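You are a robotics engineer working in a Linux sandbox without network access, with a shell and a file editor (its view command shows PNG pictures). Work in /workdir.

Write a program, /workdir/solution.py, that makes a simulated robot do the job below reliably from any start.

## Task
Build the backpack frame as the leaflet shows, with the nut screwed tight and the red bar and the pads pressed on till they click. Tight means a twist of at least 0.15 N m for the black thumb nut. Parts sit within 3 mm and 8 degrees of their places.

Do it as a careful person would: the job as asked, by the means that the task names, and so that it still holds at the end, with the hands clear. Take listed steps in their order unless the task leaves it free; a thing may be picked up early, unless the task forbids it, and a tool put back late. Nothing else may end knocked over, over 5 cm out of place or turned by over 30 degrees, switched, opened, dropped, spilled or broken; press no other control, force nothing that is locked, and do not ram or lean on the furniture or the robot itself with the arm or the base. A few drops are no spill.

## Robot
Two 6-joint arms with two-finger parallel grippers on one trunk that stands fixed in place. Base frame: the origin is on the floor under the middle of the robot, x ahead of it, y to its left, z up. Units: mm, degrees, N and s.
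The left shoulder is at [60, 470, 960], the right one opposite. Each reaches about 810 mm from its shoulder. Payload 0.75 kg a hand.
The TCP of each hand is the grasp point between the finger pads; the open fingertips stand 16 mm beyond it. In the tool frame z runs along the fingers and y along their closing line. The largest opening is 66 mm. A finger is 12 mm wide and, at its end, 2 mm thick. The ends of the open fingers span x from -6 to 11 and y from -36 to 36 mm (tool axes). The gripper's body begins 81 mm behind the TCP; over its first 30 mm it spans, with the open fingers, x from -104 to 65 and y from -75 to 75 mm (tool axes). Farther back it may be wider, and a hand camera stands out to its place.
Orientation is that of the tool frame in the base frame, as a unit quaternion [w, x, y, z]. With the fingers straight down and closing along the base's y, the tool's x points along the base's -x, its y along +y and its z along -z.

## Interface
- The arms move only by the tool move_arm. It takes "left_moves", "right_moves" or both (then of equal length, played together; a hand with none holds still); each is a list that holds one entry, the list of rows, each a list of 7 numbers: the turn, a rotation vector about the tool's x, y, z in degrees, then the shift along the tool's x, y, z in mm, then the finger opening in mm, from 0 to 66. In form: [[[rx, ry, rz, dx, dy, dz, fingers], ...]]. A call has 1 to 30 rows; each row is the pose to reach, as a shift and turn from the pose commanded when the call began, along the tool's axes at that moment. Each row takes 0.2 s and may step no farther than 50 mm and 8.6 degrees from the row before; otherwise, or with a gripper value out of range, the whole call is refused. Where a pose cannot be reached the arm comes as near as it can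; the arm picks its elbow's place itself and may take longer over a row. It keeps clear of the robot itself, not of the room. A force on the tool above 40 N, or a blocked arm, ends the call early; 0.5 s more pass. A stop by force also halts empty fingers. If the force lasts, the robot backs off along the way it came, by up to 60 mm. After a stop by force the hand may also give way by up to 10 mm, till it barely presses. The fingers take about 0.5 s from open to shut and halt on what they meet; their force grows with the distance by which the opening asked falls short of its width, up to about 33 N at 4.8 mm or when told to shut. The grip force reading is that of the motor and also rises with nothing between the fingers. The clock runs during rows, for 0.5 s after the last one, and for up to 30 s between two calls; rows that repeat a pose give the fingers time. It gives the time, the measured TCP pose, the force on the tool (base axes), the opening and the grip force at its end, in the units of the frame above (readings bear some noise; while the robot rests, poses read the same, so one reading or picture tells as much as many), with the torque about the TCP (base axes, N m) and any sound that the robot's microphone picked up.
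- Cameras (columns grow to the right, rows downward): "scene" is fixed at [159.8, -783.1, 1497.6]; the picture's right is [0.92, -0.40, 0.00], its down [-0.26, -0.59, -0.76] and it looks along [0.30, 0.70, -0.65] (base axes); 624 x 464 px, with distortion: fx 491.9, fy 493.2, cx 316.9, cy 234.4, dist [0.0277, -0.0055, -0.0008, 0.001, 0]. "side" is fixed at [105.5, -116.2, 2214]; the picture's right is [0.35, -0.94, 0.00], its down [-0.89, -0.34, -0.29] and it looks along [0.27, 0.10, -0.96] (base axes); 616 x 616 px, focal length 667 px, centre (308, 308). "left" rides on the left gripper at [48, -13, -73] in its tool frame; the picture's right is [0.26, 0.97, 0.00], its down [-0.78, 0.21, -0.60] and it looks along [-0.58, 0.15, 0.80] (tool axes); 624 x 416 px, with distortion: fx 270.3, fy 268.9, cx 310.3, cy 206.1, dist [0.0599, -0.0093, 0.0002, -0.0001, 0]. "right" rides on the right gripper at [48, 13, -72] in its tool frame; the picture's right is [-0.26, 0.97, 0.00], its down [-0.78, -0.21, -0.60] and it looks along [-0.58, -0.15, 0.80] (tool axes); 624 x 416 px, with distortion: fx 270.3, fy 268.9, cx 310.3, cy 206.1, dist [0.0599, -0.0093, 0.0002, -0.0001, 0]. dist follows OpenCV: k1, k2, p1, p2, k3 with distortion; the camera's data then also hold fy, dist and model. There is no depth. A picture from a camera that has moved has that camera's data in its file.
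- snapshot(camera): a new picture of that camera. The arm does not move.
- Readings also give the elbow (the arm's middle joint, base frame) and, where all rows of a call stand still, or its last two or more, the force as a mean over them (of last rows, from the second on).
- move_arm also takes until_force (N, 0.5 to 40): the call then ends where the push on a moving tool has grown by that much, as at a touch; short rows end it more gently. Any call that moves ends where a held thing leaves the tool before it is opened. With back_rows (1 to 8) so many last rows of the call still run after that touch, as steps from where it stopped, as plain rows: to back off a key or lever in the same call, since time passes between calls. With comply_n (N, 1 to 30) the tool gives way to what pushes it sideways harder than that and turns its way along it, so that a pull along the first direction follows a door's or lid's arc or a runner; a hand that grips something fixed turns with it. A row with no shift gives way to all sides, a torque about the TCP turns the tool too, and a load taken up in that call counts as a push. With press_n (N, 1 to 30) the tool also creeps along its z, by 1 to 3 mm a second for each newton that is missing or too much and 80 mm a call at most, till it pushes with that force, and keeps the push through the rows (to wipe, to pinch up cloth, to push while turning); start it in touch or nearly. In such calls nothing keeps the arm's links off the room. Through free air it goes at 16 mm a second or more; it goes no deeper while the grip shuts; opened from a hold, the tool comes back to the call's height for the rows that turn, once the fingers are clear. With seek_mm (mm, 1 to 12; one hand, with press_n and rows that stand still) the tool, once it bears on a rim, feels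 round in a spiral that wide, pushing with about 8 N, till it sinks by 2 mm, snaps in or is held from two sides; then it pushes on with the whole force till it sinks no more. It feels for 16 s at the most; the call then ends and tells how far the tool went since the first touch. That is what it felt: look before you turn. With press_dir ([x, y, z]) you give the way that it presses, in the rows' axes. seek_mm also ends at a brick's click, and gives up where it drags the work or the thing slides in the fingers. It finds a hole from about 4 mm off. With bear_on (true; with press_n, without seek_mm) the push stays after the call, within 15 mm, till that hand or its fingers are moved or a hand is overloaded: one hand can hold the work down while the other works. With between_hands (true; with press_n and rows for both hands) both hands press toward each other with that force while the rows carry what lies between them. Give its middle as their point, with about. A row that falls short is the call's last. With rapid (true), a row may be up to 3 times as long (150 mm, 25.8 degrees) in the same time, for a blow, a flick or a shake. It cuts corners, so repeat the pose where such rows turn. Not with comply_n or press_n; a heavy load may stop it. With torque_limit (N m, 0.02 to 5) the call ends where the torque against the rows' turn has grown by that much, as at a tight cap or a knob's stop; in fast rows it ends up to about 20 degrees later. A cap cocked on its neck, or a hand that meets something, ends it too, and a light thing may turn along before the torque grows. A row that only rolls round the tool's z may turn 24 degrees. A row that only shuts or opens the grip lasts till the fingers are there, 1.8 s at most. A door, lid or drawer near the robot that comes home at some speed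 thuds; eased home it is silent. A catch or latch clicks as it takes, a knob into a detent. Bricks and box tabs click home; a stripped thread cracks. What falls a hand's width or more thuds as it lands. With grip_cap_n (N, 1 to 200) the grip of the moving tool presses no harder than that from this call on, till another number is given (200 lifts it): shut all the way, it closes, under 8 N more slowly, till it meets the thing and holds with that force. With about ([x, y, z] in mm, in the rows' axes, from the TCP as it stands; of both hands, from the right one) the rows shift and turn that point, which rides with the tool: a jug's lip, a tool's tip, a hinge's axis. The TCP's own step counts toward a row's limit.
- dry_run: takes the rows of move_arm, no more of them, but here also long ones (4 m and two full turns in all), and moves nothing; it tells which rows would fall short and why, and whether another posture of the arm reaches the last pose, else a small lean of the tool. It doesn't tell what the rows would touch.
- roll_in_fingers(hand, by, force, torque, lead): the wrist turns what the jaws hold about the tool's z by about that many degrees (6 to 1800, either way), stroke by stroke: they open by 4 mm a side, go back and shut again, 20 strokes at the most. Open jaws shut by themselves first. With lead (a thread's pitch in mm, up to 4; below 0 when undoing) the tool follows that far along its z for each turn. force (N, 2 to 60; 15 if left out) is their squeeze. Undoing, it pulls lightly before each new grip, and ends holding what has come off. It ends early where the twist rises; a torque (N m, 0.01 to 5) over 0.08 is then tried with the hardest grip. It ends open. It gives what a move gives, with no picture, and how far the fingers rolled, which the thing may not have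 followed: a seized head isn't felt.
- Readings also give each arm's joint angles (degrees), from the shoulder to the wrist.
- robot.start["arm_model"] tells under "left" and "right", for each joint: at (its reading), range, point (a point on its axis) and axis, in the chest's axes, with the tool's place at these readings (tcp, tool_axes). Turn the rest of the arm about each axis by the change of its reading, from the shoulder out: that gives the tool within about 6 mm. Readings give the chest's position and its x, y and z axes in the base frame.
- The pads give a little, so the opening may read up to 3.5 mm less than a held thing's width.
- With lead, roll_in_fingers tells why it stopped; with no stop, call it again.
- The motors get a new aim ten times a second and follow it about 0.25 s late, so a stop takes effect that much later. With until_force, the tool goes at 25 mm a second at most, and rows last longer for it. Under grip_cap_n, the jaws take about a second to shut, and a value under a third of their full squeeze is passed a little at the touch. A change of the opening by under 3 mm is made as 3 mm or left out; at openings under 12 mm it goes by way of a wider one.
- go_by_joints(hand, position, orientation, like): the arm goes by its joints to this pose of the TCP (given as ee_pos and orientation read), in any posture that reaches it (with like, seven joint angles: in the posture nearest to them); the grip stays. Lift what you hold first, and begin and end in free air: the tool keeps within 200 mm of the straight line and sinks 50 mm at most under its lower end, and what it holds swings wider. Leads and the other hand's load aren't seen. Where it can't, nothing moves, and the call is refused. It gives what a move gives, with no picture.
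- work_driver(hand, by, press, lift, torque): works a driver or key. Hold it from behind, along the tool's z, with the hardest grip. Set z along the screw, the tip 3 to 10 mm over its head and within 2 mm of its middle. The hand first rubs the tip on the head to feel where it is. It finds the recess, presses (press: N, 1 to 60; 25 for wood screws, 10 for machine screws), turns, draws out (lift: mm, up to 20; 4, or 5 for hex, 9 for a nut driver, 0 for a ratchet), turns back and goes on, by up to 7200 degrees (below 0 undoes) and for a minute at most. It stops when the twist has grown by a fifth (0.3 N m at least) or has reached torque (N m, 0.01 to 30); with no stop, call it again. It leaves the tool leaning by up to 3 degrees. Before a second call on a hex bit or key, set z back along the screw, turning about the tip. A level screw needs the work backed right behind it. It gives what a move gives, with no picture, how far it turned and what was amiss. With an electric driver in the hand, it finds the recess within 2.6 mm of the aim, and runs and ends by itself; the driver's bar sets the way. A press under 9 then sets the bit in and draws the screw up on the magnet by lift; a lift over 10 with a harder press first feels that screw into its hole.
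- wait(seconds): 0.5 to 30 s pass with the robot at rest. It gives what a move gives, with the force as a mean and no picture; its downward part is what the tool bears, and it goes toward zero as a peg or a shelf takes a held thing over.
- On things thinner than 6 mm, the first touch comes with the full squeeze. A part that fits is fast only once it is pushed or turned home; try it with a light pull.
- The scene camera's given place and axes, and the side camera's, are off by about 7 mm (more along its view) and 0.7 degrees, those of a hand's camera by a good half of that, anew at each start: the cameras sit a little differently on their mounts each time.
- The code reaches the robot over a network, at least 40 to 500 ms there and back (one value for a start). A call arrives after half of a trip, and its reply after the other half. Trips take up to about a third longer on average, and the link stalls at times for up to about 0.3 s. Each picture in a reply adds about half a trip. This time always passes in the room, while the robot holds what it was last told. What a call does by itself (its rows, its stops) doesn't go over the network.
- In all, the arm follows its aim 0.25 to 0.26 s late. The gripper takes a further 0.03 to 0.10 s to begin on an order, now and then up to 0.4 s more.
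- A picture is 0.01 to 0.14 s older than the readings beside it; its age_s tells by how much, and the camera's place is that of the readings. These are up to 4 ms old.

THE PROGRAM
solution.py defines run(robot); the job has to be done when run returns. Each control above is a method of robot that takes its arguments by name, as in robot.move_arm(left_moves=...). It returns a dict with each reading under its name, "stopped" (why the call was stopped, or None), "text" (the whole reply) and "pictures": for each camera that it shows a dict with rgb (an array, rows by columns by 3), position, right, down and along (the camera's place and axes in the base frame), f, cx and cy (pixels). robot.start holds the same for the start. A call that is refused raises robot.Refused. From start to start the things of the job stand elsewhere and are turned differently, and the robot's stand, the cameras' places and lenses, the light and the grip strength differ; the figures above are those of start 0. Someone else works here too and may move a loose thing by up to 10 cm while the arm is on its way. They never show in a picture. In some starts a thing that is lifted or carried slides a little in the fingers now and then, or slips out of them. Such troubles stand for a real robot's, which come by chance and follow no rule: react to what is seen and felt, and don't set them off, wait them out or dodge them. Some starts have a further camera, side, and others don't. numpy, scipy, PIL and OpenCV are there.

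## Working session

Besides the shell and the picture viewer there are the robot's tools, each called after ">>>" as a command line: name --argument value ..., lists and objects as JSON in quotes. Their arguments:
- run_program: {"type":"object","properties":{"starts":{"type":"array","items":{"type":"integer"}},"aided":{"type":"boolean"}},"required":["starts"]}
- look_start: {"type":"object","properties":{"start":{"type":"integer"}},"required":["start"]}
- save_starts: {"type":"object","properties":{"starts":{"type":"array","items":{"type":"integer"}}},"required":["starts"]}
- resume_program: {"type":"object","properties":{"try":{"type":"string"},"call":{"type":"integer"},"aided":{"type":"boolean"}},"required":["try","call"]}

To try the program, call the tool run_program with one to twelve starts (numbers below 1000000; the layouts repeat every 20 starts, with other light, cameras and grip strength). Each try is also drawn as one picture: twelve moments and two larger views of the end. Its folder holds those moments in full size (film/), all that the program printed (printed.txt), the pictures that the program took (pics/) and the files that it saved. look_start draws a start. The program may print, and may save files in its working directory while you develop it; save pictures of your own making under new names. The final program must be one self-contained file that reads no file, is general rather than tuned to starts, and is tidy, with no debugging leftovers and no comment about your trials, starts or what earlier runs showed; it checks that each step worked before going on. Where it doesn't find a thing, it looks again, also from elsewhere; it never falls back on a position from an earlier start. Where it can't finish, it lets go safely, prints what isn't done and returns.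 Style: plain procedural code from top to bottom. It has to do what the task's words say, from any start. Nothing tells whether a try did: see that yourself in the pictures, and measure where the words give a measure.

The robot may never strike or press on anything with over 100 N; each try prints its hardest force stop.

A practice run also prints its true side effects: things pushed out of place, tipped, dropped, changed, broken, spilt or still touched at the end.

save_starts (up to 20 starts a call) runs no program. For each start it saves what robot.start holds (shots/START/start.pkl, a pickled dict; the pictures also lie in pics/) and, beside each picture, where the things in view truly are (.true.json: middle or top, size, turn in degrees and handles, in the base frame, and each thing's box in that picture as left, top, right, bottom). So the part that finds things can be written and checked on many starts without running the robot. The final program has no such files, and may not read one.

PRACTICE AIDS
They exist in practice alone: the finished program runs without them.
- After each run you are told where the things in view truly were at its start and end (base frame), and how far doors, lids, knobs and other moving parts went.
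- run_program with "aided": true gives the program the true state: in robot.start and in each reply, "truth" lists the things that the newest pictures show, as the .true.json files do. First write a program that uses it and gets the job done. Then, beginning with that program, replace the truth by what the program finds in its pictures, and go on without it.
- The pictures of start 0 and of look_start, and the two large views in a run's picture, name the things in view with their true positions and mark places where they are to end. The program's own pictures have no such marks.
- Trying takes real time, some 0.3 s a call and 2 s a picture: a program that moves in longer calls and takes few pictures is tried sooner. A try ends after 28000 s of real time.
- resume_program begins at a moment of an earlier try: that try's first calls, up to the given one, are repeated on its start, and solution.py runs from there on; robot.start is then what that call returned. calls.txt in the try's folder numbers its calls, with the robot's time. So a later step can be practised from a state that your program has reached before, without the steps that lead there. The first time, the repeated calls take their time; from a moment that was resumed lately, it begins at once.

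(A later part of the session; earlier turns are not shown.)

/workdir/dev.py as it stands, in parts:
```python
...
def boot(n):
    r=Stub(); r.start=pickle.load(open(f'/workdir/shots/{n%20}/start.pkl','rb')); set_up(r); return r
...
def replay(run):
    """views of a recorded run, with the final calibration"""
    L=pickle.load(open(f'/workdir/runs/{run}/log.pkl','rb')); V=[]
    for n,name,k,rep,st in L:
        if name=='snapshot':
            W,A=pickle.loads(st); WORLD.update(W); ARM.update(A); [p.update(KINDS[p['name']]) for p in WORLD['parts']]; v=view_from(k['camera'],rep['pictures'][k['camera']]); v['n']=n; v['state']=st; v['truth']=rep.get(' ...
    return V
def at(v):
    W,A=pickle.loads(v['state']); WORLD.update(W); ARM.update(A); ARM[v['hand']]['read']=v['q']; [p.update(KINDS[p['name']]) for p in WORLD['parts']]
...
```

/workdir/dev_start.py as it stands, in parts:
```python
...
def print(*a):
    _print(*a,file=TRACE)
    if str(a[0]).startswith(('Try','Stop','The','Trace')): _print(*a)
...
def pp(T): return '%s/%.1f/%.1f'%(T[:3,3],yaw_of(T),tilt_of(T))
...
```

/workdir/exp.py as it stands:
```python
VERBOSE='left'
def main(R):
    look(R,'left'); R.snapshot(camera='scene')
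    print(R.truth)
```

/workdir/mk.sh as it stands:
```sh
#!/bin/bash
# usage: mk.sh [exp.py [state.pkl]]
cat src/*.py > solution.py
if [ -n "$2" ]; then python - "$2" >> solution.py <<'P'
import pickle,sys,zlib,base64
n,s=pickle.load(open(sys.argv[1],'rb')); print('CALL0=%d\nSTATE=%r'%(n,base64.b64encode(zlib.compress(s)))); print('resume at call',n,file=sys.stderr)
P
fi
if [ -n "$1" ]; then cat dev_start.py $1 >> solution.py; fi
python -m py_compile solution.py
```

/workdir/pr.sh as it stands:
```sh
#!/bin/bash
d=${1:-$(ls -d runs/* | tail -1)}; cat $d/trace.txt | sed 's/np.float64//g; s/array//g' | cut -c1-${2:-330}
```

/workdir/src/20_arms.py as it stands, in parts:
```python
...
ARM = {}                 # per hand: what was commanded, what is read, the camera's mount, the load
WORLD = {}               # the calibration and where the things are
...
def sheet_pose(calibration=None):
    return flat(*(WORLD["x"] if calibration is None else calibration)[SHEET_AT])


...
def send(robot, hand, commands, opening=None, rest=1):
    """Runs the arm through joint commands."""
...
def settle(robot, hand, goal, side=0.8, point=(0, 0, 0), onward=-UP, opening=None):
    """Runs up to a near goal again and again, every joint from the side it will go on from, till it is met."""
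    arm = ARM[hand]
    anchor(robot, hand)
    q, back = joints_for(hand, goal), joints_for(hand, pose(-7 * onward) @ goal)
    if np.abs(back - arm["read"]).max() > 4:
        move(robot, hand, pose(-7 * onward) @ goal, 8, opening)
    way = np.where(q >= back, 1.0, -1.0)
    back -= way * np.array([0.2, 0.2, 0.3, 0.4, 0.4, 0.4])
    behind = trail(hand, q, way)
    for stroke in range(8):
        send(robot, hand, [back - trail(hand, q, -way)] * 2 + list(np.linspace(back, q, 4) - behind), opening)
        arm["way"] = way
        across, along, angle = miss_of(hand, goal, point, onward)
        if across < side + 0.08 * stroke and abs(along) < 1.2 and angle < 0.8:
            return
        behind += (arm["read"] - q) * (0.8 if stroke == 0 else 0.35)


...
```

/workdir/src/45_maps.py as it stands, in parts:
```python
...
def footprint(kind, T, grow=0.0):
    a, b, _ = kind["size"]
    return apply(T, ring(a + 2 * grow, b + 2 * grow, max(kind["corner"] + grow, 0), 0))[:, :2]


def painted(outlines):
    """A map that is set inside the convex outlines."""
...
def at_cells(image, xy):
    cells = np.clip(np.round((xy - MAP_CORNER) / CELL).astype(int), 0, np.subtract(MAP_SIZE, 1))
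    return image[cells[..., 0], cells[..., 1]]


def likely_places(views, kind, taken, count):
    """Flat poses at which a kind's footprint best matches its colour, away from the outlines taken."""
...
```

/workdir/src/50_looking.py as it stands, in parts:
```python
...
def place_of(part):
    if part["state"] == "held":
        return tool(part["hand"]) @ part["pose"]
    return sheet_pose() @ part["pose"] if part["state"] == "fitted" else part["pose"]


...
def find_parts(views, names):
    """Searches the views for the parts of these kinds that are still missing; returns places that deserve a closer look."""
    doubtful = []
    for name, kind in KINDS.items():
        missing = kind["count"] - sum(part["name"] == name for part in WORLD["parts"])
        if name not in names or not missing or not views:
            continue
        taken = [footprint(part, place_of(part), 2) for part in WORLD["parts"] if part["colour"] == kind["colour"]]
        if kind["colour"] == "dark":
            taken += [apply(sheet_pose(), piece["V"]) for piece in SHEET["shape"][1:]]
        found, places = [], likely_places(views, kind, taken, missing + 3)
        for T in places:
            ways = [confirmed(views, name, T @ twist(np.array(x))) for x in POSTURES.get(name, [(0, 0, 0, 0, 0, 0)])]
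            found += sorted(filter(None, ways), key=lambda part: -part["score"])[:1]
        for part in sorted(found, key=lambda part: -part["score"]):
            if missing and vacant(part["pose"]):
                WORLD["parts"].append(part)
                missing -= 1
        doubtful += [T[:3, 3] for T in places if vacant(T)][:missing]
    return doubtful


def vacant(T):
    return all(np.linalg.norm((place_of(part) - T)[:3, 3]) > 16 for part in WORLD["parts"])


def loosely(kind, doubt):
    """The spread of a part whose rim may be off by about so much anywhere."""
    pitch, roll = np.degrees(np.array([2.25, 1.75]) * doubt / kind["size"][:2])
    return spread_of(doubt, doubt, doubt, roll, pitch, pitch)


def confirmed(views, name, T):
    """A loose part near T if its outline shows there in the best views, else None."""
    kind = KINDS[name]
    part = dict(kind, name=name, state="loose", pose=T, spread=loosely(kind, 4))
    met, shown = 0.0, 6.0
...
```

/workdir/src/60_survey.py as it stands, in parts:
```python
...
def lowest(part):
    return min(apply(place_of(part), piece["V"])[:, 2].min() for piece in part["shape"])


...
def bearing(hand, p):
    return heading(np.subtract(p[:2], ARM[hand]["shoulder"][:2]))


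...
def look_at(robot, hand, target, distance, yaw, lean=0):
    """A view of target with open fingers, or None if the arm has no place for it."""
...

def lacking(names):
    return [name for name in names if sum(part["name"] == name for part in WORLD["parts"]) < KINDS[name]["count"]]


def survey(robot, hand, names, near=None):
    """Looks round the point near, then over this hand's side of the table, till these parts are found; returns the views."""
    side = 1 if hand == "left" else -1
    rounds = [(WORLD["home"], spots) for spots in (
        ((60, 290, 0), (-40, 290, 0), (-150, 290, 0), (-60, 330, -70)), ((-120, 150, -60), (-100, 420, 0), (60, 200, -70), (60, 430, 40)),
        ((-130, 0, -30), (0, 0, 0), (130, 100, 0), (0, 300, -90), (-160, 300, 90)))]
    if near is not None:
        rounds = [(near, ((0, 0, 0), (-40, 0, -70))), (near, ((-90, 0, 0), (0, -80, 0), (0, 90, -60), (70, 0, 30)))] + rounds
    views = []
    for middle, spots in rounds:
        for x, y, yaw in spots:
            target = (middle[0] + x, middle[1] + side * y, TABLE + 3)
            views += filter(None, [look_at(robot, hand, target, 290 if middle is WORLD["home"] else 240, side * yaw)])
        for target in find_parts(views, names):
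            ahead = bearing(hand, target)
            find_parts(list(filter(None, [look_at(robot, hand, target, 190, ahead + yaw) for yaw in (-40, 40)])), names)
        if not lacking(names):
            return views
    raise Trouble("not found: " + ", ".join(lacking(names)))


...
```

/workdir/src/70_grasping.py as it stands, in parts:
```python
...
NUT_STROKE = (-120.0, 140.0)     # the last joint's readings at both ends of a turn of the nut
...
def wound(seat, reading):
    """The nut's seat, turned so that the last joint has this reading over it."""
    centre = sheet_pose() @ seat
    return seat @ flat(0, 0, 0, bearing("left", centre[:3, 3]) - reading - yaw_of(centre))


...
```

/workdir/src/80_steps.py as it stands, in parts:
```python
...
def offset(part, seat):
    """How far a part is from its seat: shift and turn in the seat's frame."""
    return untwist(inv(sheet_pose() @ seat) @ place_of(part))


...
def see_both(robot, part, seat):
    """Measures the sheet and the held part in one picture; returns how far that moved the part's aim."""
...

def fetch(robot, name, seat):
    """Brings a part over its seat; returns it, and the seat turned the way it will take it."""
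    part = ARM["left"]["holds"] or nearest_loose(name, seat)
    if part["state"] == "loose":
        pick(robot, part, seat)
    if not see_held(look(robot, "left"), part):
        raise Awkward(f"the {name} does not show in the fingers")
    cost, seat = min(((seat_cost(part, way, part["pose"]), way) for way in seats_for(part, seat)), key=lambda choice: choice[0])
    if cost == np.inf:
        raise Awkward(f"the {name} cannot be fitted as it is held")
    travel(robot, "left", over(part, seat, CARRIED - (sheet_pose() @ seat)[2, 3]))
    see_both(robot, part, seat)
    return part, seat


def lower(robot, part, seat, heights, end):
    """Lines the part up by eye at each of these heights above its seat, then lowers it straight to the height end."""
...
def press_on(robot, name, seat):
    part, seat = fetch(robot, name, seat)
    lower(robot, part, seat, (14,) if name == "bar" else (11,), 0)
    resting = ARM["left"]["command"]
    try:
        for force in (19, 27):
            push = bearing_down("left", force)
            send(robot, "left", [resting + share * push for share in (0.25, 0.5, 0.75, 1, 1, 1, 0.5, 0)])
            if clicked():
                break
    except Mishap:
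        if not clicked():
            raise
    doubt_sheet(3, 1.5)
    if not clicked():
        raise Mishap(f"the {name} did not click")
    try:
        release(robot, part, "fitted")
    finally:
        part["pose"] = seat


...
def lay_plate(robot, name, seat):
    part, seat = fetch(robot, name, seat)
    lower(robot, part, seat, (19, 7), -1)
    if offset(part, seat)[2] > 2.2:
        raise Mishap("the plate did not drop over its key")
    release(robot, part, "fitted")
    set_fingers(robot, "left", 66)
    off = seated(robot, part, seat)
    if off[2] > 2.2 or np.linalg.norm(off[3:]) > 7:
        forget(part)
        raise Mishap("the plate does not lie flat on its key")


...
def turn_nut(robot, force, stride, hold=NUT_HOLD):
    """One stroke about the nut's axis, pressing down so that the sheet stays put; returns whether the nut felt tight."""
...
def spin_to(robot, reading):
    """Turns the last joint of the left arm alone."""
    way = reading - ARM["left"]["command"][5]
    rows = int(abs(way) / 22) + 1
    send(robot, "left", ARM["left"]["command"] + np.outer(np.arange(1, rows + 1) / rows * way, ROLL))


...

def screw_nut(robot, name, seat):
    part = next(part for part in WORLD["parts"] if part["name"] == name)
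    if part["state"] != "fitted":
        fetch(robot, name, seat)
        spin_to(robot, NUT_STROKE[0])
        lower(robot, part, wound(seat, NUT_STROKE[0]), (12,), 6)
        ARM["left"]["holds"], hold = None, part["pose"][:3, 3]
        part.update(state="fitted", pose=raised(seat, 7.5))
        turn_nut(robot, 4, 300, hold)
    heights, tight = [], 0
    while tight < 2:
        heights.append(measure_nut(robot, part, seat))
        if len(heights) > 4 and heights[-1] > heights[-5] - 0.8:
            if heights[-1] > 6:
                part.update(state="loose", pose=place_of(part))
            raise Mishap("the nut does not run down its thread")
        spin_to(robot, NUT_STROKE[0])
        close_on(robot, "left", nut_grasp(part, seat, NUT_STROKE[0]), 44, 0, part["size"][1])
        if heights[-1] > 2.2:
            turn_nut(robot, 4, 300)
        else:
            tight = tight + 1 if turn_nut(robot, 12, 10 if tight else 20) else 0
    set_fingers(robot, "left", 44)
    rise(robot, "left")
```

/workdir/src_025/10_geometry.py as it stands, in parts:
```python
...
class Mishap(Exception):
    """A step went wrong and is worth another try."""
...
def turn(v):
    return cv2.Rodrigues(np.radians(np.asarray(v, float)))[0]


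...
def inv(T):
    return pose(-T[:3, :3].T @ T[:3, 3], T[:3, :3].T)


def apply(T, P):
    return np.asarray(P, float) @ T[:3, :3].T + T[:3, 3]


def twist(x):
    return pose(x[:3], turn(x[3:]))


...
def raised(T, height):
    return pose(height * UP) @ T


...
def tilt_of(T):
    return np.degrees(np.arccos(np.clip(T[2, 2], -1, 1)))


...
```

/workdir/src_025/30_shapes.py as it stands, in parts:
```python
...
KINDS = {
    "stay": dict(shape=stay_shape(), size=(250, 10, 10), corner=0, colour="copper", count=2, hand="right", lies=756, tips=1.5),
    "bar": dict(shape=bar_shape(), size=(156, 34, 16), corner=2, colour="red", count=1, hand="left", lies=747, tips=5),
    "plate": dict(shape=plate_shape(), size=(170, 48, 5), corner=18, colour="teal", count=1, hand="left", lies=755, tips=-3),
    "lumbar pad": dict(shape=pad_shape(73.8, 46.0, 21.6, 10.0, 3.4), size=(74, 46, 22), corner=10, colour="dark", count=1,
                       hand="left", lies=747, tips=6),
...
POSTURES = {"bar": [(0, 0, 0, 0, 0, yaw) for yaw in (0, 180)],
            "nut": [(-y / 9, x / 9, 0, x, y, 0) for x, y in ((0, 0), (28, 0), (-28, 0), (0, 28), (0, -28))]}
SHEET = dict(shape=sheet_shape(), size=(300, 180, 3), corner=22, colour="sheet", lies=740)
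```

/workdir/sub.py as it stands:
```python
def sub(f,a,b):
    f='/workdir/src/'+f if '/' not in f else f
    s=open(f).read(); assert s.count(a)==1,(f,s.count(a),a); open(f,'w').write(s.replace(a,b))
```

```bash
cd /workdir && cp -r src src_028 && python - <<'P'
from sub import sub
sub('20_arms.py','''    for stroke in range(8):
        send(robot, hand, [back''','''    for stroke in range(14):
        send(robot, hand, [back''')
sub('20_arms.py','''        if across < side + 0.08 * stroke and abs(along) < 1.2 and angle < 0.8:''','''        if across < side + 0.08 * stroke and abs(along) < 1.2 + 0.25 * stroke and angle < 0.8 + 0.05 * stroke:''')
sub('80_steps.py','(14,) if name == "bar" else (11,), 0)','(16,) if name == "bar" else (12.5,), 0)')
sub('80_steps.py','(19, 7), -1)','(20, 9), -1)')
sub('80_steps.py','''        fetch(robot, name, seat)
        spin_to(robot, NUT_STROKE[0])
        lower(robot, part, wound(seat, NUT_STROKE[0]), (12,), 6)
        ARM["left"]["holds"], hold = None, part["pose"][:3, 3]
        part.update(state="fitted", pose=raised(seat, 7.5))
        turn_nut(robot, 4, 300, hold)
''','''        start_nut(robot, part, seat)
''')
sub('80_steps.py','''def screw_nut(robot, name, seat):''','''def start_nut(robot, part, seat):
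    """Sets the nut over the tip of its stud and gives it a first turn."""
    fetch(robot, "nut", seat)
    spin_to(robot, NUT_STROKE[0])
    lower(robot, part, wound(seat, NUT_STROKE[0]), (15,), 5.5)
    see_both(robot, part, seat)
    if offset(part, seat)[2] > 8.5 or np.linalg.norm(offset(part, seat)[:2]) > 1.7:
        raise Mishap("the nut did not slip over its stud")
    ARM["left"]["holds"], hold = None, part["pose"][:3, 3]
    part.update(state="fitted", pose=raised(seat, 7.5))
    turn_nut(robot, 4, 300, hold)


def screw_nut(robot, name, seat):''')
sub('50_looking.py','''    doubtful = []
    for name, kind in KINDS.items():
        missing = kind["count"] - sum(part["name"] == name for part in WORLD["parts"])
        if name not in names or not missing or not views:
            continue
        taken = [footprint(part, place_of(part), 2) for part in WORLD["parts"] if part["colour"] == kind["colour"]]
        if kind["colour"] == "dark":
            taken += [apply(sheet_pose(), piece["V"]) for piece in SHEET["shape"][1:]]
        found, places = [], likely_places(views, kind, taken, missing + 3)
        for T in places:
            ways = [confirmed(views, name, T @ twist(np.array(x))) for x in POSTURES.get(name, [(0, 0, 0, 0, 0, 0)])]
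            found += sorted(filter(None, ways), key=lambda part: -part["score"])[:1]
        for part in sorted(found, key=lambda part: -part["score"]):
            if missing and vacant(part["pose"]):
                WORLD["parts"].append(part)
                missing -= 1
        doubtful += [T[:3, 3] for T in places if vacant(T)][:missing]
    return doubtful


def vacant(T):
    return all(np.linalg.norm((place_of(part) - T)[:3, 3]) > 16 for part in WORLD["parts"])
''','''    doubtful = []
    for lift in (0, 16):     # a part that fell may lie on top of another
        for name in lacking(names) if views else ():
            kind = dict(KINDS[name], lies=KINDS[name]["lies"] + lift)
            found, places = [], likely_places(views, kind, known_patches(kind["colour"]), missing(name) + 3)
            for T in places:
                ways = [confirmed(views, name, T @ twist(np.array(x))) for x in POSTURES.get(name, [(0, 0, 0, 0, 0, 0)])]
                found += sorted(filter(None, ways), key=lambda part: -part["score"])[:1]
            for part in sorted(found, key=lambda part: -part["score"]):
                if missing(name) and vacant(kind, part["pose"]):
                    WORLD["parts"].append(part)
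            doubtful += [(name, T[:3, 3]) for T in places if vacant(kind, T)][:missing(name)]
    return doubtful


def missing(name):
    return KINDS[name]["count"] - sum(part["name"] == name for part in WORLD["parts"])


def lacking(names):
    return [name for name in KINDS if name in names and missing(name)]


def known_patches(colour):
    """The outlines of the known things that show this colour from above."""
    outlines = [footprint(part, place_of(part), 2) for part in WORLD["parts"] if part["colour"] == colour]
    covered = painted([footprint(part, place_of(part)) for part in WORLD["parts"] if part["state"] == "fitted" and part["name"] != "stay"])
    fittings = [apply(sheet_pose(), piece["V"]) for piece in SHEET["shape"][1:] if colour == "dark"]
    return outlines + [V for V in fittings if not at_cells(covered, V[:, :2]).all()]


def vacant(kind, T):
    return all(np.linalg.norm((place_of(part) - T)[:2, 3]) > 16 for part in WORLD["parts"] if part["colour"] == kind["colour"])
''')
sub('60_survey.py','''def lacking(names):
    return [name for name in names if sum(part["name"] == name for part in WORLD["parts"]) < KINDS[name]["count"]]


''','')
sub('60_survey.py','''        for target in find_parts(views, names):
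            ahead = bearing(hand, target)
            find_parts(list(filter(None, [look_at(robot, hand, target, 190, ahead + yaw) for yaw in (-40, 40)])), names)
''','''        for name, target in find_parts(views, names):
            if missing(name):
                ahead = bearing(hand, target)
                find_parts(list(filter(None, [look_at(robot, hand, target, 190, ahead + yaw) for yaw in (-40, 40)])), names)
''')
P
cat > t1.py <<'P'
exec(open('dev.py').read())
boot(23); V=replay('028_start23')
vs=[v for v in V if v['n'] in (256,258)]
at(vs[-1]); print([p['name'] for p in WORLD['parts']])
t=time.time(); print(find_parts(vs,['nut']),time.time()-t)
p=WORLD['parts'][-1]; print(p['name'],p['pose'],p['score'],tilt_of(p['pose']), apply(p['pose'],(0,0,6)))
P
python t1.py
```

```text
['plate', 'lumbar pad', 'shoulder pad', 'shoulder pad', 'stay', 'stay', 'bar']
[('nut', array([ 498.00,   96.00,  746.00]))] 3.351114273071289
nut [[  0.98   0.01  -0.18 493.27]
 [ -0.08   0.91  -0.42  98.43]
 [  0.16   0.42   0.89 766.11]
 [  0.00   0.00   0.00   1.00]] 0.7322648227232008 27.029829847612014 [ 492.18   95.93  771.45]
```

```bash
cd /workdir && cat > drop.py <<'P'
TESTED=set(); _follow=follow; DROP_P=0.6
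def follow(robot,hand,poses,opening=None):
    global RNG
    if 'RNG' not in globals(): RNG=np.random.default_rng(int(R.start['pictures']['left']['rgb'][::9,::9].sum()))
    part=ARM[hand]['holds']
    if part and WORLD['job'] not in TESTED and np.linalg.norm((poses[-1]-poses[0])[:2,3])>80 and not (part['name']=='stay' and lowest(part)<770):
        TESTED.add(WORLD['job'])
        if RNG.random()<DROP_P:
            k=min(int(RNG.random()**0.8*1.15*len(poses))+1,len(poses))
            _follow(robot,hand,poses[:k],opening)
            print('Trying a drop of the',part['name'],'at',k,'of',len(poses),pp(inv(sheet_pose())@place_of(part)),'call',R.n)
            send(robot,hand,[ARM[hand]['command']],ARM[hand]['width']+6,rest=3)
            send(robot,hand,[ARM[hand]['command']],0)
            raise Mishap('drop failed')
    _follow(robot,hand,poses,opening)
P
./mk.sh drop.py
```

```text
(no output)
```

>>> run_program --starts '[34,23,41,45,46,47,52,59]' --aided true

```text
start 34: the program ran to its end; ended at 1272 s after 630 calls; force stops 0; side effects: none; picture: runs/034_start34/film.png
truly, at the start (base frame, mm): frame stay middle [569.0, -334.0, 761.0], turned 75.0 degrees; frame stay middle [554.0, -393.0, 761.0], turned 75.0 degrees; teal hip plate middle [630.0, 350.0, 758.0], turned -90.0 degrees; red top bar middle [524.0, 283.0, 756.0], turned 92.0 degrees; black thumb nut middle [626.0, 211.0, 752.0], turned 82.0 degrees; shoulder pad middle [498.0, 353.0, 757.0], turned -90.0 degrees; shoulder pad middle [497.0, 432.0, 749.0], turned -15.0 degrees; lumbar pad middle [417.0, 210.0, 757.0], turned -105.0 degrees; pad board middle [570.0, 305.0, 748.0], turned -90.0 degrees; backpack frame sheet middle [570.0, 30.0, 755.0], turned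 -90.0 degrees
truly, at the end (base frame, mm): frame stay middle [364.0, 35.0, 749.0], turned -5.0 degrees; frame stay middle [487.0, 23.0, 749.0], turned 174.0 degrees; teal hip plate middle [432.0, 99.0, 759.0], turned -96.0 degrees; red top bar middle [413.0, -104.0, 752.0], turned -95.0 degrees; black thumb nut middle [432.0, 99.0, 768.0], turned 166.0 degrees; shoulder pad middle [498.0, 353.0, 757.0], turned -90.0 degrees; shoulder pad middle [497.0, 432.0, 749.0], turned -15.0 degrees; lumbar pad middle [429.0, 151.0, 767.0], turned 97.0 degrees; stay board middle [561.0, -365.0, 750.0], turned -105.0 degrees; pad board middle [570.0, 305.0, 748.0], turned -90.0 degrees; backpack frame sheet middle [424.0, 18.0, 755.0], turned -95.0 degrees
Trying a drop of the stay at 35 of 40 [209.3 -46.3  43.6]/168.9/2.9 call 68
Trying again: the stay slipped out of the fingers
Trying a drop of the stay at 10 of 31 [ 294.8  187.2   41.7]/132.9/3.9 call 140
Trying again: the stay slipped out of the fingers
Trying again: the stay lies farther along than it seemed
Trying again: the stay missed its loop
Trying again: the stay missed its loop
Trying a drop of the plate at 13 of 14 [-100.4   11.1   50.8]/90.1/0.2 call 312
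Trying again: the plate slipped out of the fingers
Trying again: the nut cannot be fitted as it is held
Trying a drop of the lumbar pad at 4 of 7 [-91.5  -9.2  50.3]/-94.5/7.0 call 545
Trying again: the lumbar pad slipped out of the fingers
Stopped, as not found: lumbar pad. Not done: lumbar pad, shoulder pad, shoulder pad.

start 23: the program ran to its end; ended at 259 s after 110 calls; force stops 0; side effects: none; picture: runs/034_start23/film.png
truly, at the start (base frame, mm): frame stay middle [594.0, -354.0, 761.0], turned 97.0 degrees; frame stay middle [601.0, -413.0, 761.0], turned 97.0 degrees; teal hip plate middle [598.0, 373.0, 758.0], turned -89.0 degrees; red top bar middle [605.0, 288.0, 756.0], turned -89.0 degrees; black thumb nut middle [496.0, 251.0, 754.0], turned 126.0 degrees; shoulder pad middle [466.0, 373.0, 757.0], turned -89.0 degrees; shoulder pad middle [403.0, 372.0, 757.0], turned -89.0 degrees; lumbar pad middle [420.0, 277.0, 759.0], turned 1.0 degrees; pad board middle [539.0, 327.0, 748.0], turned -89.0 degrees; backpack frame sheet middle [520.0, 30.0, 755.0], turned -90.0 degrees
truly, at the end (base frame, mm): frame stay middle [480.0, -307.0, 745.0], turned 124.0 degrees; frame stay middle [601.0, -413.0, 761.0], turned 97.0 degrees; teal hip plate middle [598.0, 373.0, 758.0], turned -89.0 degrees; red top bar middle [605.0, 288.0, 756.0], turned -89.0 degrees; black thumb nut middle [496.0, 251.0, 754.0], turned 126.0 degrees; shoulder pad middle [466.0, 373.0, 757.0], turned -89.0 degrees; shoulder pad middle [403.0, 372.0, 757.0], turned -89.0 degrees; lumbar pad middle [420.0, 277.0, 759.0], turned 1.0 degrees; pad board middle [539.0, 327.0, 748.0], turned -89.0 degrees; stay board middle [598.0, -385.0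, 750.0], turned -83.0 degrees; backpack frame sheet middle [520.0, 30.0, 755.0], turned -90.0 degrees; teal cord lock barrel middle [660.0, -695.0, 764.0], turned -90.0 degrees
Trying a drop of the stay at 12 of 37 [336.9 -41.8  38.7]/123.8/5.6 call 56
Trying again: the stay slipped out of the fingers
Stopped, as not found: stay. Not done: stay, stay, bar, plate, nut, lumbar pad, shoulder pad, shoulder pad.

start 41: the program ran to its end; ended at 557 s after 292 calls; force stops 0; side effects: none; picture: runs/034_start41/film.png
truly, at the start (base frame, mm): frame stay middle [492.0, -385.0, 761.0], turned 98.0 degrees; frame stay middle [500.0, -445.0, 761.0], turned 98.0 degrees; teal hip plate middle [580.0, 350.0, 758.0], turned -90.0 degrees; red top bar middle [585.0, 265.0, 756.0], turned -90.0 degrees; black thumb nut middle [387.0, 148.0, 746.0], turned -114.0 degrees; shoulder pad middle [448.0, 353.0, 757.0], turned -90.0 degrees; shoulder pad middle [382.0, 424.0, 749.0], turned -1.0 degrees; lumbar pad middle [363.0, 218.0, 758.0], turned 67.0 degrees; pad board middle [520.0, 305.0, 748.0], turned -90.0 degrees; backpack frame sheet middle [520.0, 30.0, 755.0], turned -90.0 degrees
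truly, at the end (base frame, mm): frame stay middle [447.0, 106.0, 749.0], turned 122.0 degrees; frame stay middle [511.0, 1.0, 749.0], turned -59.0 degrees; teal hip plate middle [580.0, 350.0, 758.0], turned -90.0 degrees; red top bar middle [356.0, -21.0, 760.0], turned -148.0 degrees; black thumb nut middle [387.0, 148.0, 746.0], turned -114.0 degrees; shoulder pad middle [448.0, 353.0, 757.0], turned -90.0 degrees; shoulder pad middle [382.0, 424.0, 749.0], turned -1.0 degrees; lumbar pad middle [364.0, 218.0, 758.0], turned 67.0 degrees; stay board middle [496.0, -416.0, 750.0], turned -82.0 degrees; pad board middle [520.0, 305.0, 748.0], turned -90.0 degrees; backpack frame sheet middle [470.0, 48.0, 755.0], turned -148.0 degrees; teal cord lock barrel middle [660.0, -695.0, 764.0], turned -90.0 degrees
Trying a drop of the stay at 35 of 36 [ 184.9   62.3   46.2]/178.6/0.8 call 105
Trying again: the stay slipped out of the fingers
Trying a drop of the bar at 15 of 15 [125.7  -1.6  47.6]/89.5/0.3 call 176
Trying again: the bar slipped out of the fingers
Trying again: the bar slipped out of the fingers
Stopped, as not found: bar. Not done: bar, plate, nut, lumbar pad, shoulder pad, shoulder pad.

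start 45: the program ran to its end; ended at 1051 s after 565 calls; force stops 0; side effects: none; picture: runs/034_start45/film.png
truly, at the start (base frame, mm): frame stay middle [577.0, -287.0, 761.0], turned 105.0 degrees; frame stay middle [593.0, -345.0, 761.0], turned 105.0 degrees; teal hip plate middle [630.0, 400.0, 758.0], turned -90.0 degrees; red top bar middle [635.0, 315.0, 756.0], turned -90.0 degrees; black thumb nut middle [518.0, 293.0, 754.0], turned 90.0 degrees; shoulder pad middle [498.0, 403.0, 757.0], turned -90.0 degrees; shoulder pad middle [428.0, 396.0, 757.0], turned -22.0 degrees; lumbar pad middle [450.0, 308.0, 759.0], turned 0.0 degrees; pad board middle [570.0, 355.0, 748.0], turned -90.0 degrees; backpack frame sheet middle [570.0, 80.0, 755.0], turned -90.0 degrees
truly, at the end (base frame, mm): frame stay middle [461.0, 210.0, 749.0], turned 97.0 degrees; frame stay middle [477.0, 88.0, 749.0], turned 97.0 degrees; teal hip plate middle [539.0, 158.0, 759.0], turned -175.0 degrees; red top bar middle [337.0, 132.0, 752.0], turned -173.0 degrees; black thumb nut middle [540.0, 158.0, 768.0], turned -176.0 degrees; shoulder pad middle [498.0, 403.0, 757.0], turned -90.0 degrees; shoulder pad middle [428.0, 396.0, 757.0], turned -22.0 degrees; lumbar pad middle [450.0, 156.0, 767.0], turned 173.0 degrees; pad board middle [570.0, 355.0, 748.0], turned -90.0 degrees; stay board middle [586.0, -318.0, 750.0], turned -75.0 degrees; backpack frame sheet middle [458.0, 148.0, 755.0], turned -173.0 degrees; teal cord lock barrel middle [710.0, -645.0, 764.0], turned -90.0 degrees
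Trying a drop of the stay at 23 of 33 [ 218.8   12.5   44.1]/164.4/2.1 call 68
Trying again: the stay slipped out of the fingers
Trying a drop of the stay at 27 of 27 [ 176.2   61.8   47.6]/-179.7/0.5 call 126
Trying again: the stay slipped out of the fingers
Trying a drop of the bar at 13 of 16 [ 55.8 -19.1  46.0]/99.8/0.2 call 195
Trying again: the bar slipped out of the fingers
Trying a drop of the plate at 14 of 14 [-78.5   1.8  46.2]/89.9/0.3 call 246
Trying again: the plate slipped out of the fingers
Trying again: the nut is not where it was
Trying a drop of the nut at 8 of 24 [-118.1  -86.7   45.2]/95.3/2.6 call 297
Trying again: the nut slipped out of the fingers
Trying a drop of the lumbar pad at 7 of 7 [-16.1   1.7  46.5]/-90.0/0.4 call 481
Trying again: the lumbar pad slipped out of the fingers
Stopped, as not found: lumbar pad. Not done: lumbar pad, shoulder pad, shoulder pad.

start 46: the program ran to its end; ended at 1082 s after 539 calls; force stops 0; side effects: none; picture: runs/034_start46/film.png
truly, at the start (base frame, mm): frame stay middle [554.0, -297.0, 761.0], turned 107.0 degrees; frame stay middle [572.0, -354.0, 761.0], turned 107.0 degrees; teal hip plate middle [580.0, 400.0, 758.0], turned -90.0 degrees; red top bar middle [596.0, 326.0, 756.0], turned 77.0 degrees; black thumb nut middle [461.0, 337.0, 754.0], turned -48.0 degrees; shoulder pad middle [448.0, 403.0, 757.0], turned -90.0 degrees; shoulder pad middle [377.0, 370.0, 757.0], turned -23.0 degrees; lumbar pad middle [381.0, 283.0, 759.0], turned 175.0 degrees; pad board middle [520.0, 355.0, 748.0], turned -90.0 degrees; backpack frame sheet middle [520.0, 80.0, 755.0], turned -90.0 degrees
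truly, at the end (base frame, mm): frame stay middle [433.0, 159.0, 749.0], turned 125.0 degrees; frame stay middle [504.0, 57.0, 749.0], turned 125.0 degrees; teal hip plate middle [528.0, 148.0, 759.0], turned -146.0 degrees; red top bar middle [360.0, 31.0, 752.0], turned -145.0 degrees; black thumb nut middle [527.0, 148.0, 768.0], turned -78.0 degrees; shoulder pad middle [448.0, 403.0, 757.0], turned -90.0 degrees; shoulder pad middle [377.0, 370.0, 757.0], turned -23.0 degrees; lumbar pad middle [466.0, 133.0, 763.0], turned -152.0 degrees; pad board middle [520.0, 355.0, 748.0], turned -90.0 degrees; stay board middle [563.0, -327.0, 750.0], turned -73.0 degrees; backpack frame sheet middle [460.0, 101.0, 755.0], turned -145.0 degrees; teal cord lock barrel middle [660.0, -645.0, 764.0], turned -90.0 degrees
Trying a drop of the stay at 34 of 34 [175.0 -62.4  46.8]/180.0/0.4 call 59
Trying again: the stay slipped out of the fingers
Trying a drop of the bar at 21 of 25 [ 63.3 -18.1  46.2]/67.4/1.4 call 175
Trying again: the bar slipped out of the fingers
Trying a drop of the plate at 4 of 11 [-204.8 -109.9   52.2]/124.0/0.3 call 214
Trying again: the plate slipped out of the fingers
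Trying a drop of the nut at 20 of 20 [-81.4  -0.5  46.6]/-0.0/2.3 call 261
Trying again: the nut slipped out of the fingers
Trying a drop of the lumbar pad at 7 of 8 [-20.7 -25.3  45.3]/-95.3/0.2 call 454
Trying again: the lumbar pad slipped out of the fingers
Stopped, as not found: lumbar pad. Not done: lumbar pad, shoulder pad, shoulder pad.

start 47: the program ran to its end; ended at 1661 s after 984 calls; force stops 0; side effects: none; picture: runs/034_start47/film.png
truly, at the start (base frame, mm): frame stay middle [484.0, -422.0, 761.0], turned 90.0 degrees; frame stay middle [484.0, -482.0, 761.0], turned 90.0 degrees; teal hip plate middle [530.0, 300.0, 758.0], turned -90.0 degrees; red top bar middle [535.0, 215.0, 756.0], turned -90.0 degrees; black thumb nut middle [418.0, 193.0, 754.0], turned 90.0 degrees; shoulder pad middle [398.0, 303.0, 757.0], turned -90.0 degrees; shoulder pad middle [306.0, 375.0, 749.0], turned 45.0 degrees; lumbar pad middle [350.0, 208.0, 759.0], turned 0.0 degrees; pad board middle [470.0, 255.0, 748.0], turned -90.0 degrees; backpack frame sheet middle [470.0, -20.0, 755.0], turned -90.0 degrees
truly, at the end (base frame, mm): frame stay middle [297.0, 2.0, 749.0], turned 165.0 degrees; frame stay middle [418.0, -29.0, 749.0], turned 166.0 degrees; teal hip plate middle [375.0, 54.0, 759.0], turned -110.0 degrees; red top bar middle [323.0, -143.0, 752.0], turned -104.0 degrees; black thumb nut middle [375.0, 54.0, 768.0], turned -119.0 degrees; shoulder pad middle [398.0, 303.0, 757.0], turned -90.0 degrees; shoulder pad middle [306.0, 375.0, 749.0], turned 45.0 degrees; lumbar pad middle [350.0, 208.0, 759.0], turned 0.0 degrees; stay board middle [484.0, -453.0, 750.0], turned -90.0 degrees; pad board middle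 [470.0, 255.0, 748.0], turned -90.0 degrees; backpack frame sheet middle [354.0, -25.0, 755.0], turned -105.0 degrees; teal cord lock barrel middle [610.0, -745.0, 764.0], turned -90.0 degrees
Trying a drop of the plate at 5 of 12 [-239.0   49.8   51.6]/98.0/0.3 call 189
Trying again: the plate slipped out of the fingers
Trying a drop of the nut at 10 of 13 [-115.3    1.1   45.5]/16.7/3.0 call 232
Trying again: the nut slipped out of the fingers
Trying again: the nut does not run down its thread
Trying again: the nut does not run down its thread
Trying again: the nut does not run down its thread
Trying again: the nut does not run down its thread
Trying again: the nut does not run down its thread
Trying again: the nut does not run down its thread
Trying again: the nut does not run down its thread
Stopped, as a step failed again and again. Not done: nut, lumbar pad, shoulder pad, shoulder pad.

start 52: the program ran to its end; ended at 1051 s after 468 calls; force stops 0; side effects: none; picture: runs/034_start52/film.png
truly, at the start (base frame, mm): frame stay middle [558.0, -375.0, 761.0], turned 70.0 degrees; frame stay middle [538.0, -431.0, 761.0], turned 70.0 degrees; teal hip plate middle [530.0, 350.0, 758.0], turned -90.0 degrees; red top bar middle [535.0, 265.0, 756.0], turned -90.0 degrees; black thumb nut middle [418.0, 243.0, 754.0], turned 90.0 degrees; shoulder pad middle [404.0, 376.0, 757.0], turned -115.0 degrees; shoulder pad middle [322.0, 179.0, 749.0], turned -42.0 degrees; lumbar pad middle [310.0, 271.0, 758.0], turned 83.0 degrees; pad board middle [470.0, 305.0, 748.0], turned -90.0 degrees; backpack frame sheet middle [470.0, 30.0, 755.0], turned -90.0 degrees
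truly, at the end (base frame, mm): frame stay middle [392.0, 113.0, 749.0], turned 120.0 degrees; frame stay middle [455.0, 6.0, 749.0], turned 120.0 degrees; teal hip plate middle [486.0, 95.0, 759.0], turned -150.0 degrees; red top bar middle [309.0, -8.0, 752.0], turned -150.0 degrees; black thumb nut middle [485.0, 95.0, 768.0], turned -179.0 degrees; shoulder pad middle [404.0, 376.0, 757.0], turned -115.0 degrees; shoulder pad middle [322.0, 179.0, 749.0], turned -42.0 degrees; lumbar pad middle [430.0, 63.0, 756.0], turned 32.0 degrees; pad board middle [470.0, 305.0, 748.0], turned -90.0 degrees; stay board middle [548.0, -404.0, 750.0], turned -110.0 degrees; backpack frame sheet middle [414.0, 54.0, 755.0], turned -150.0 degrees; teal cord lock barrel middle [610.0, -695.0, 764.0], turned -90.0 degrees; red cord lock barrel middle [670.0, -695.0, 764.0], turned -90.0 degrees
Trying a drop of the stay at 32 of 48 [282.8 -45.8  35.0]/143.8/7.9 call 61
Trying again: the stay slipped out of the fingers
Trying again: the stay lies farther along than it seemed
Trying again: the stay lies farther along than it seemed
Trying a drop of the lumbar pad at 11 of 11 [-17.2  -0.2  53.6]/-90.1/0.2 call 382
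Trying again: the lumbar pad slipped out of the fingers
Stopped, as not found: lumbar pad. Not done: lumbar pad, shoulder pad, shoulder pad.

start 59: the program ran to its end; ended at 1667 s after 806 calls; force stops 0; side effects: none; picture: runs/034_start59/film.png
truly, at the start (base frame, mm): frame stay middle [546.0, -305.0, 761.0], turned 110.0 degrees; frame stay middle [567.0, -361.0, 761.0], turned 110.0 degrees; teal hip plate middle [580.0, 400.0, 758.0], turned -90.0 degrees; red top bar middle [585.0, 315.0, 756.0], turned -90.0 degrees; black thumb nut middle [468.0, 293.0, 754.0], turned 90.0 degrees; shoulder pad middle [448.0, 403.0, 757.0], turned -90.0 degrees; shoulder pad middle [394.0, 484.0, 749.0], turned 12.0 degrees; lumbar pad middle [400.0, 308.0, 759.0], turned 0.0 degrees; backpack frame sheet middle [520.0, 80.0, 755.0], turned -90.0 degrees; pad board middle [520.0, 355.0, 748.0], turned -90.0 degrees; stay board middle [557.0, -334.0, 750.0], turned -70.0 degrees
truly, at the end (base frame, mm): frame stay middle [429.0, 156.0, 749.0], turned 127.0 degrees; frame stay middle [504.0, 57.0, 749.0], turned 127.0 degrees; teal hip plate middle [524.0, 149.0, 759.0], turned -143.0 degrees; red top bar middle [360.0, 27.0, 752.0], turned -143.0 degrees; black thumb nut middle [524.0, 149.0, 768.0], turned -171.0 degrees; shoulder pad middle [424.0, 42.0, 754.0], turned 36.0 degrees; shoulder pad middle [394.0, 484.0, 749.0], turned 12.0 degrees; lumbar pad middle [472.0, 111.0, 755.0], turned 37.0 degrees; pad board middle [520.0, 355.0, 748.0], turned -90.0 degrees; stay board middle [557.0, -334.0, 750.0], turned -70.0 degrees; backpack frame sheet middle [458.0, 100.0, 755.0], turned -143.0 degrees; teal cord lock barrel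 middle [660.0, -645.0, 764.0], turned -90.0 degrees
Trying again: the stay lies farther along than it seemed
Trying again: the stay lies farther along than it seemed
Trying again: the stay missed its loop
Trying again: the stay lies farther along than it seemed
Trying again: the stay lies farther along than it seemed
Trying a drop of the bar at 11 of 15 [ 28.6 -23.9  46.4]/103.8/0.1 call 196
Trying again: the bar slipped out of the fingers
Trying a drop of the plate at 11 of 11 [-78.8   0.5  52.6]/89.9/0.1 call 247
Trying again: the plate slipped out of the fingers
Trying a drop of the shoulder pad at 22 of 22 [ 62.8  28.6  46.6]/-0.2/0.2 call 517
Trying again: the shoulder pad slipped out of the fingers
Trying again: the shoulder pad is not where it was
Trying again: the shoulder pad is not where it was
Trying again: the shoulder pad is not where it was
Trying again: the shoulder pad is not where it was
Trying again: the shoulder pad is not where it was
Trying again: the shoulder pad is not where it was
Trying again: the shoulder pad is not where it was
Stopped, as a step failed again and again. Not done: shoulder pad, shoulder pad.
```

```bash
cd /workdir; ./pr.sh runs/034_start47 190 | sed -n '/==== nut/,$p' | grep -v " sheet True" | head -90
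```

```text
==== nut
checkpoint job4 223 t 427.6
   226 again nut 39 1.00 [-0.7  0.7  0.5  0.2 -1.3  0.0] 1.1 [ 420.7  192.8  749.1]/0.0/0.6 | [418, 193, 754]/90/0
   229 grip miss [ 1.2  0.4  0.3] open 41 lean 0 w 24.3 q5 -6
   231 held True 40 0.97 [-0.1 -0.2 -1.0 -1.2  2.9 -0.0] X [ 0.9 -0.2 19.8] [-2.4  1.1] w 24.3 | [417, 193, 794]/90/0
Trying a drop of the nut at 10 of 13 [-115.3    1.1   45.5]/16.7/3.0 call 232
Trying again: the nut slipped out of the fingers
  survey left 2 
     nut [ 395.7  115.3  745.8]/-0.3/1.4 0.89
   244 again nut 38 0.97 [-0.3  0.6 -0.2 -1.4 -0.2  0.0] 0.7 [ 395.5  115.8  745.6]/-0.3/0.7 | [394, 116, 750]/-51/180
   247 grip miss [ 1.3  0.6  0.2] open 41 lean 0 w 24.3 q5 -15
   249 held True 35 0.86 [ 0.0 -0.1 -1.9 -0.9  4.0 -0.0] X [ 1.1 -0.1 20.5] [-3.3  0.9] w 24.3 | [393, 115, 793]/-51/180
   252 held True 36 0.88 [ 0.1 -0.1  0.2 -0.1 -1.8 -0.0] X [ 1.0 -0.2 20.3] [-1.5  1.0] w 24.3 | [376, 56, 796]/-126/180
      off [-1.1 -0.4 27.8 -1.0  1.7 -0.0]
   255 held True 28 0.76 [-0.2  0.1 -0.0  0.3  0.5  0.0] X [ 1.2 -0.1 20.3] [-2.0  0.7] w 24.0 | [376, 56, 782]/24/180
      off [ 0.3  0.4 14.3 -0.9  1.9  0.0]
   263 lowered [-1.0 -0.2  5.5 -0.6  1.8 -0.1] F [ 0.3 -0.7  3.3] q5 -119
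   264 held True 30 0.95 [ 0.0 -0.1 -0.0 -0.0  0.1  0.0] X [ 1.2 -0.2 20.3] [-2.1  0.7] w 24.0 | [376, 55, 773]/24/180
      off [  1.0   0.1   5.5  -2.9  -0.7 172.1]
   268 turned False  q5 139 tcp [-82.6  -2.4  39.2]
   272 seated 37 0.94 [-0.4  0.2 -6.4  0.0  0.0  0.0] [-0.3  0.2  1.2  0.0 -0.0 -0.0] | [375, 57, 768]/127/180
   277 grip miss [ 0.7  1.2  0.2] open 44 lean 0 w 24.3 q5 -118
   292 turned False 0.02 0.02 0.03 0.09 0.06 q5 139 tcp [-81.5  -2.8  38.4]
   296 seated 37 0.89 [ 0.1 -0.2 -0.5 -0.0 -0.0 -0.0] [-0.2  0.0  0.8  0.0 -0.0 -0.0] | [375, 57, 768]/-130/180
   302 grip miss [ 0.6  0.6  0.2] open 44 lean 0 w 24.3 q5 -118
   317 turned False 0.03 0.04 0.05 0.03 0.02 q5 140 tcp [-81.3  -1.5  39.2]
   321 seated 37 0.88 [ 0.4 -0.0 -0.1 -0.0  0.0 -0.0] [ 0.1 -0.0  0.7  0.0  0.0  0.0] | [375, 56, 768]/-28/180
   326 grip miss [ 0.7  1.8  0.4] open 44 lean 0 w 24.3 q5 -118
   341 turned False 0.04 0.08 0.09 0.07 0.07 q5 139 tcp [-81.0  -2.7  38.6]
   345 seated 38 0.90 [-0.0  0.0  0.0 -0.0 -0.0  0.0] [ 0.1  0.0  0.7 -0.0 -0.0  0.0] | [375, 56, 768]/73/180
   349 grip miss [ 1.1  0.7  0.3] open 44 lean 0 w 23.8 q5 -118
   364 turned False -0.04 0.04 0.03 0.06 0.05 q5 140 tcp [-81.0  -1.7  39.0]
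   368 seated 38 0.91 [ 0.1 -0.0 -0.1  0.0  0.0 -0.0] [ 0.1 -0.0  0.6  0.0  0.0  0.0] | [375, 56, 768]/174/180
Trying again: the nut does not run down its thread
   372 seated 37 0.95 [ 0.2  0.1  0.1  0.0  0.0  0.0] [ 0.3  0.0  0.7  0.0  0.0  0.0] | [375, 56, 768]/174/180
   376 grip miss [ 0.9  1.4  0.2] open 44 lean 0 w 23.5 q5 -118
   391 turned False 0.06 0.01 0.07 0.07 0.00 q5 139 tcp [-80.8  -2.4  38.7]
   395 seated 37 0.88 [-0.1  0.0 -0.2 -0.0 -0.0  0.0] [ 0.2  0.0  0.6  0.0  0.0  0.0] | [375, 56, 768]/-83/180
   400 grip miss [ 1.7  1.5  0.3] open 44 lean 0 w 24.0 q5 -118
   415 turned False -0.03 0.00 0.02 0.02 -0.03 q5 139 tcp [-81.6  -2.5  37.4]
   419 seated 38 0.90 [-0.2  0.3 -0.1 -0.0  0.0  0.0] [ 0.1  0.2  0.5  0.0  0.0  0.0] | [374, 57, 768]/24/180
   423 grip miss [ 1.2  2.2  0.3] open 44 lean 0 w 24.0 q5 -118
   438 turned False -0.03 0.00 0.05 0.04 -0.04 q5 140 tcp [-81.2  -1.1  37.2]
   442 seated 39 0.93 [-0.0 -0.2  0.0  0.0  0.0 -0.0] [ 0.1  0.1  0.5  0.0  0.0 -0.0] | [374, 56, 768]/132/180
   447 grip miss [ 0.3  1.5  0.4] open 44 lean 0 w 24.0 q5 -118
   462 turned False 0.01 0.04 0.07 0.03 0.01 q5 140 tcp [-81.7  -2.9  37.8]
   466 seated 35 0.84 [-0.2 -0.4  0.2  0.0  0.0 -0.0] [-0.1 -0.1  0.7  0.1  0.0 -0.0] | [373, 57, 768]/-120/180
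Trying again: the nut does not run down its thread
   470 seated 36 0.94 [-0.1 -0.0  0.2 -0.0 -0.0 -0.0] [-0.1 -0.2  0.9  0.1  0.0 -0.0] | [373, 57, 768]/-120/180
   476 grip miss [ 0.7  0.8  0.4] open 44 lean 0 w 24.0 q5 -118
   491 turned False 0.06 0.00 -0.01 -0.01 -0.03 q5 140 tcp [-81.3  -1.4  38.4]
   495 seated 39 0.91 [ 0.3 -0.2 -0.2  0.0 -0.0 -0.0] [ 0.1 -0.3  0.7  0.1  0.0 -0.0] | [373, 56, 768]/-11/180
   500 grip miss [ 1.0  0.7  0.2] open 44 lean 0 w 24.0 q5 -118
   515 turned False 0.02 0.02 0.07 0.10 0.03 q5 140 tcp [-81.3  -3.1  38.3]
   519 seated 37 0.89 [ 0.1  0.2 -0.1 -0.0 -0.0  0.0] [ 0.1 -0.2  0.6  0.0  0.0 -0.0] | [374, 56, 768]/97/180
   524 grip miss [ 0.6  1.8  0.3] open 44 lean 0 w 24.0 q5 -118
   539 turned False 0.01 0.07 0.02 0.00 0.06 q5 139 tcp [-81.4  -2.4  37.9]
   543 seated 39 0.92 [-0.2 -0.2 -0.5  0.0  0.0 -0.0] [-0.0 -0.3  0.2  0.0  0.0 -0.0] | [373, 56, 768]/-156/180
   548 grip miss [ 0.7  1.4  0.1] open 44 lean 0 w 24.0 q5 -118
   563 turned False 0.00 -0.03 0.08 0.04 0.03 q5 139 tcp [-81.0  -1.9  37.9]
   567 seated 37 0.86 [-0.0  0.3  0.6  0.0  0.0  0.0] [-0.0 -0.1  0.7  0.1  0.0 -0.0] | [374, 56, 768]/-48/180
Trying again: the nut does not run down its thread
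   571 seated 38 0.93 [ 0.2  0.1  0.2  0.0  0.0  0.0] [ 0.1 -0.0  0.9  0.1  0.1 -0.0] | [374, 56, 768]/-48/180
   577 grip miss [ 0.6  0.9  0.5] open 44 lean 0 w 24.0 q5 -118
   592 turned False -0.03 0.00 0.04 0.04 0.07 q5 139 tcp [-81.3  -2.3  38.4]
   596 seated 38 0.90 [ 0.1  0.1 -0.4  0.0  0.0  0.0] [ 0.1  0.0  0.5  0.1  0.1  0.0] | [374, 56, 768]/61/180
   601 grip miss [ 0.5  1.8  0.1] open 44 lean 0 w 23.8 q5 -118
   616 turned False 0.04 -0.02 0.00 0.01 0.07 q5 139 tcp [-81.3  -1.3  37.7]
   620 seated 37 0.88 [ 0.1 -0.1  0.1  0.0  0.0 -0.0] [ 0.2 -0.0  0.6  0.1  0.1 -0.0] | [374, 56, 768]/169/180
   626 grip miss [ 0.5  0.3  0.3] open 44 lean 0 w 24.0 q5 -118
   641 turned False 0.05 0.07 0.04 -0.02 -0.02 q5 139 tcp [-81.0  -2.0  38.7]
   645 seated 38 0.90 [-0.0  0.0  0.2 -0.0 -0.0  0.0] [ 0.1 -0.0  0.8  0.1  0.1 -0.0] | [374, 56, 768]/-83/180
   653 grip miss [ 1.0  0.0  0.2] open 44 lean 0 w 24.0 q5 -118
   668 turned False -0.01 0.05 0.00 0.01 -0.05 q5 140 tcp [-81.3  -1.7  38.8]
   672 seated 38 0.90 [ 0.1  0.0 -0.2  0.0 -0.0 -0.0] [ 0.2  0.0  0.6  0.1  0.1 -0.0] | [374, 56, 768]/25/180
Trying again: the nut does not run down its thread
   676 seated 39 0.94 [ 0.1  0.0  0.4 -0.0 -0.0 -0.0] [ 0.3  0.0  1.0  0.1  0.1 -0.0] | [374, 56, 768]/25/180
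   682 grip miss [ 0.7  0.9  0.4] open 44 lean 0 w 24.0 q5 -118
   697 turned False -0.02 0.07 0.01 0.02 0.07 q5 139 tcp [-81.1  -2.5  38.4]
   701 seated 38 0.89 [-0.2 -0.1 -0.3 -0.0  0.0 -0.0] [ 0.1 -0.0  0.7  0.1  0.1 -0.0] | [374, 56, 768]/133/180
   708 grip miss [ 0.5 -0.7  0.3] open 44 lean 0 w 24.0 q5 -118
   723 turned False 0.00 0.08 0.10 0.02 0.07 q5 139 tcp [-80.9  -1.9  40.1]
   727 seated 37 0.88 [-0.2  0.1 -0.3  0.0  0.0  0.0] [ 0.0  0.0  0.4  0.1  0.1 -0.0] | [374, 56, 768]/-118/180
   732 grip miss [ 0.4  0.6  0.1] open 44 lean 0 w 24.0 q5 -118
   747 turned False 0.04 0.04 0.03 0.04 0.07 q5 139 tcp [-81.1  -1.4  38.0]
   751 seated 40 0.93 [ 0.1  0.0  0.3  0.0  0.0  0.0] [ 0.1  0.1  0.7  0.1  0.1 -0.0] | [374, 55, 768]/-11/180
   756 grip miss [ 1.0  0.4  0.3] open 44 lean 0 w 23.8 q5 -119
   771 turned False 0.00 0.02 0.03 -0.01 0.06 q5 139 tcp [-81.2  -1.9  38.7]
   775 seated 40 0.93 [ 0.0 -0.0 -0.0  0.0  0.0 -0.0] [ 0.1  0.1  0.6  0.1  0.1 -0.0] | [374, 55, 768]/97/180
Trying again: the nut does not run down its thread
```

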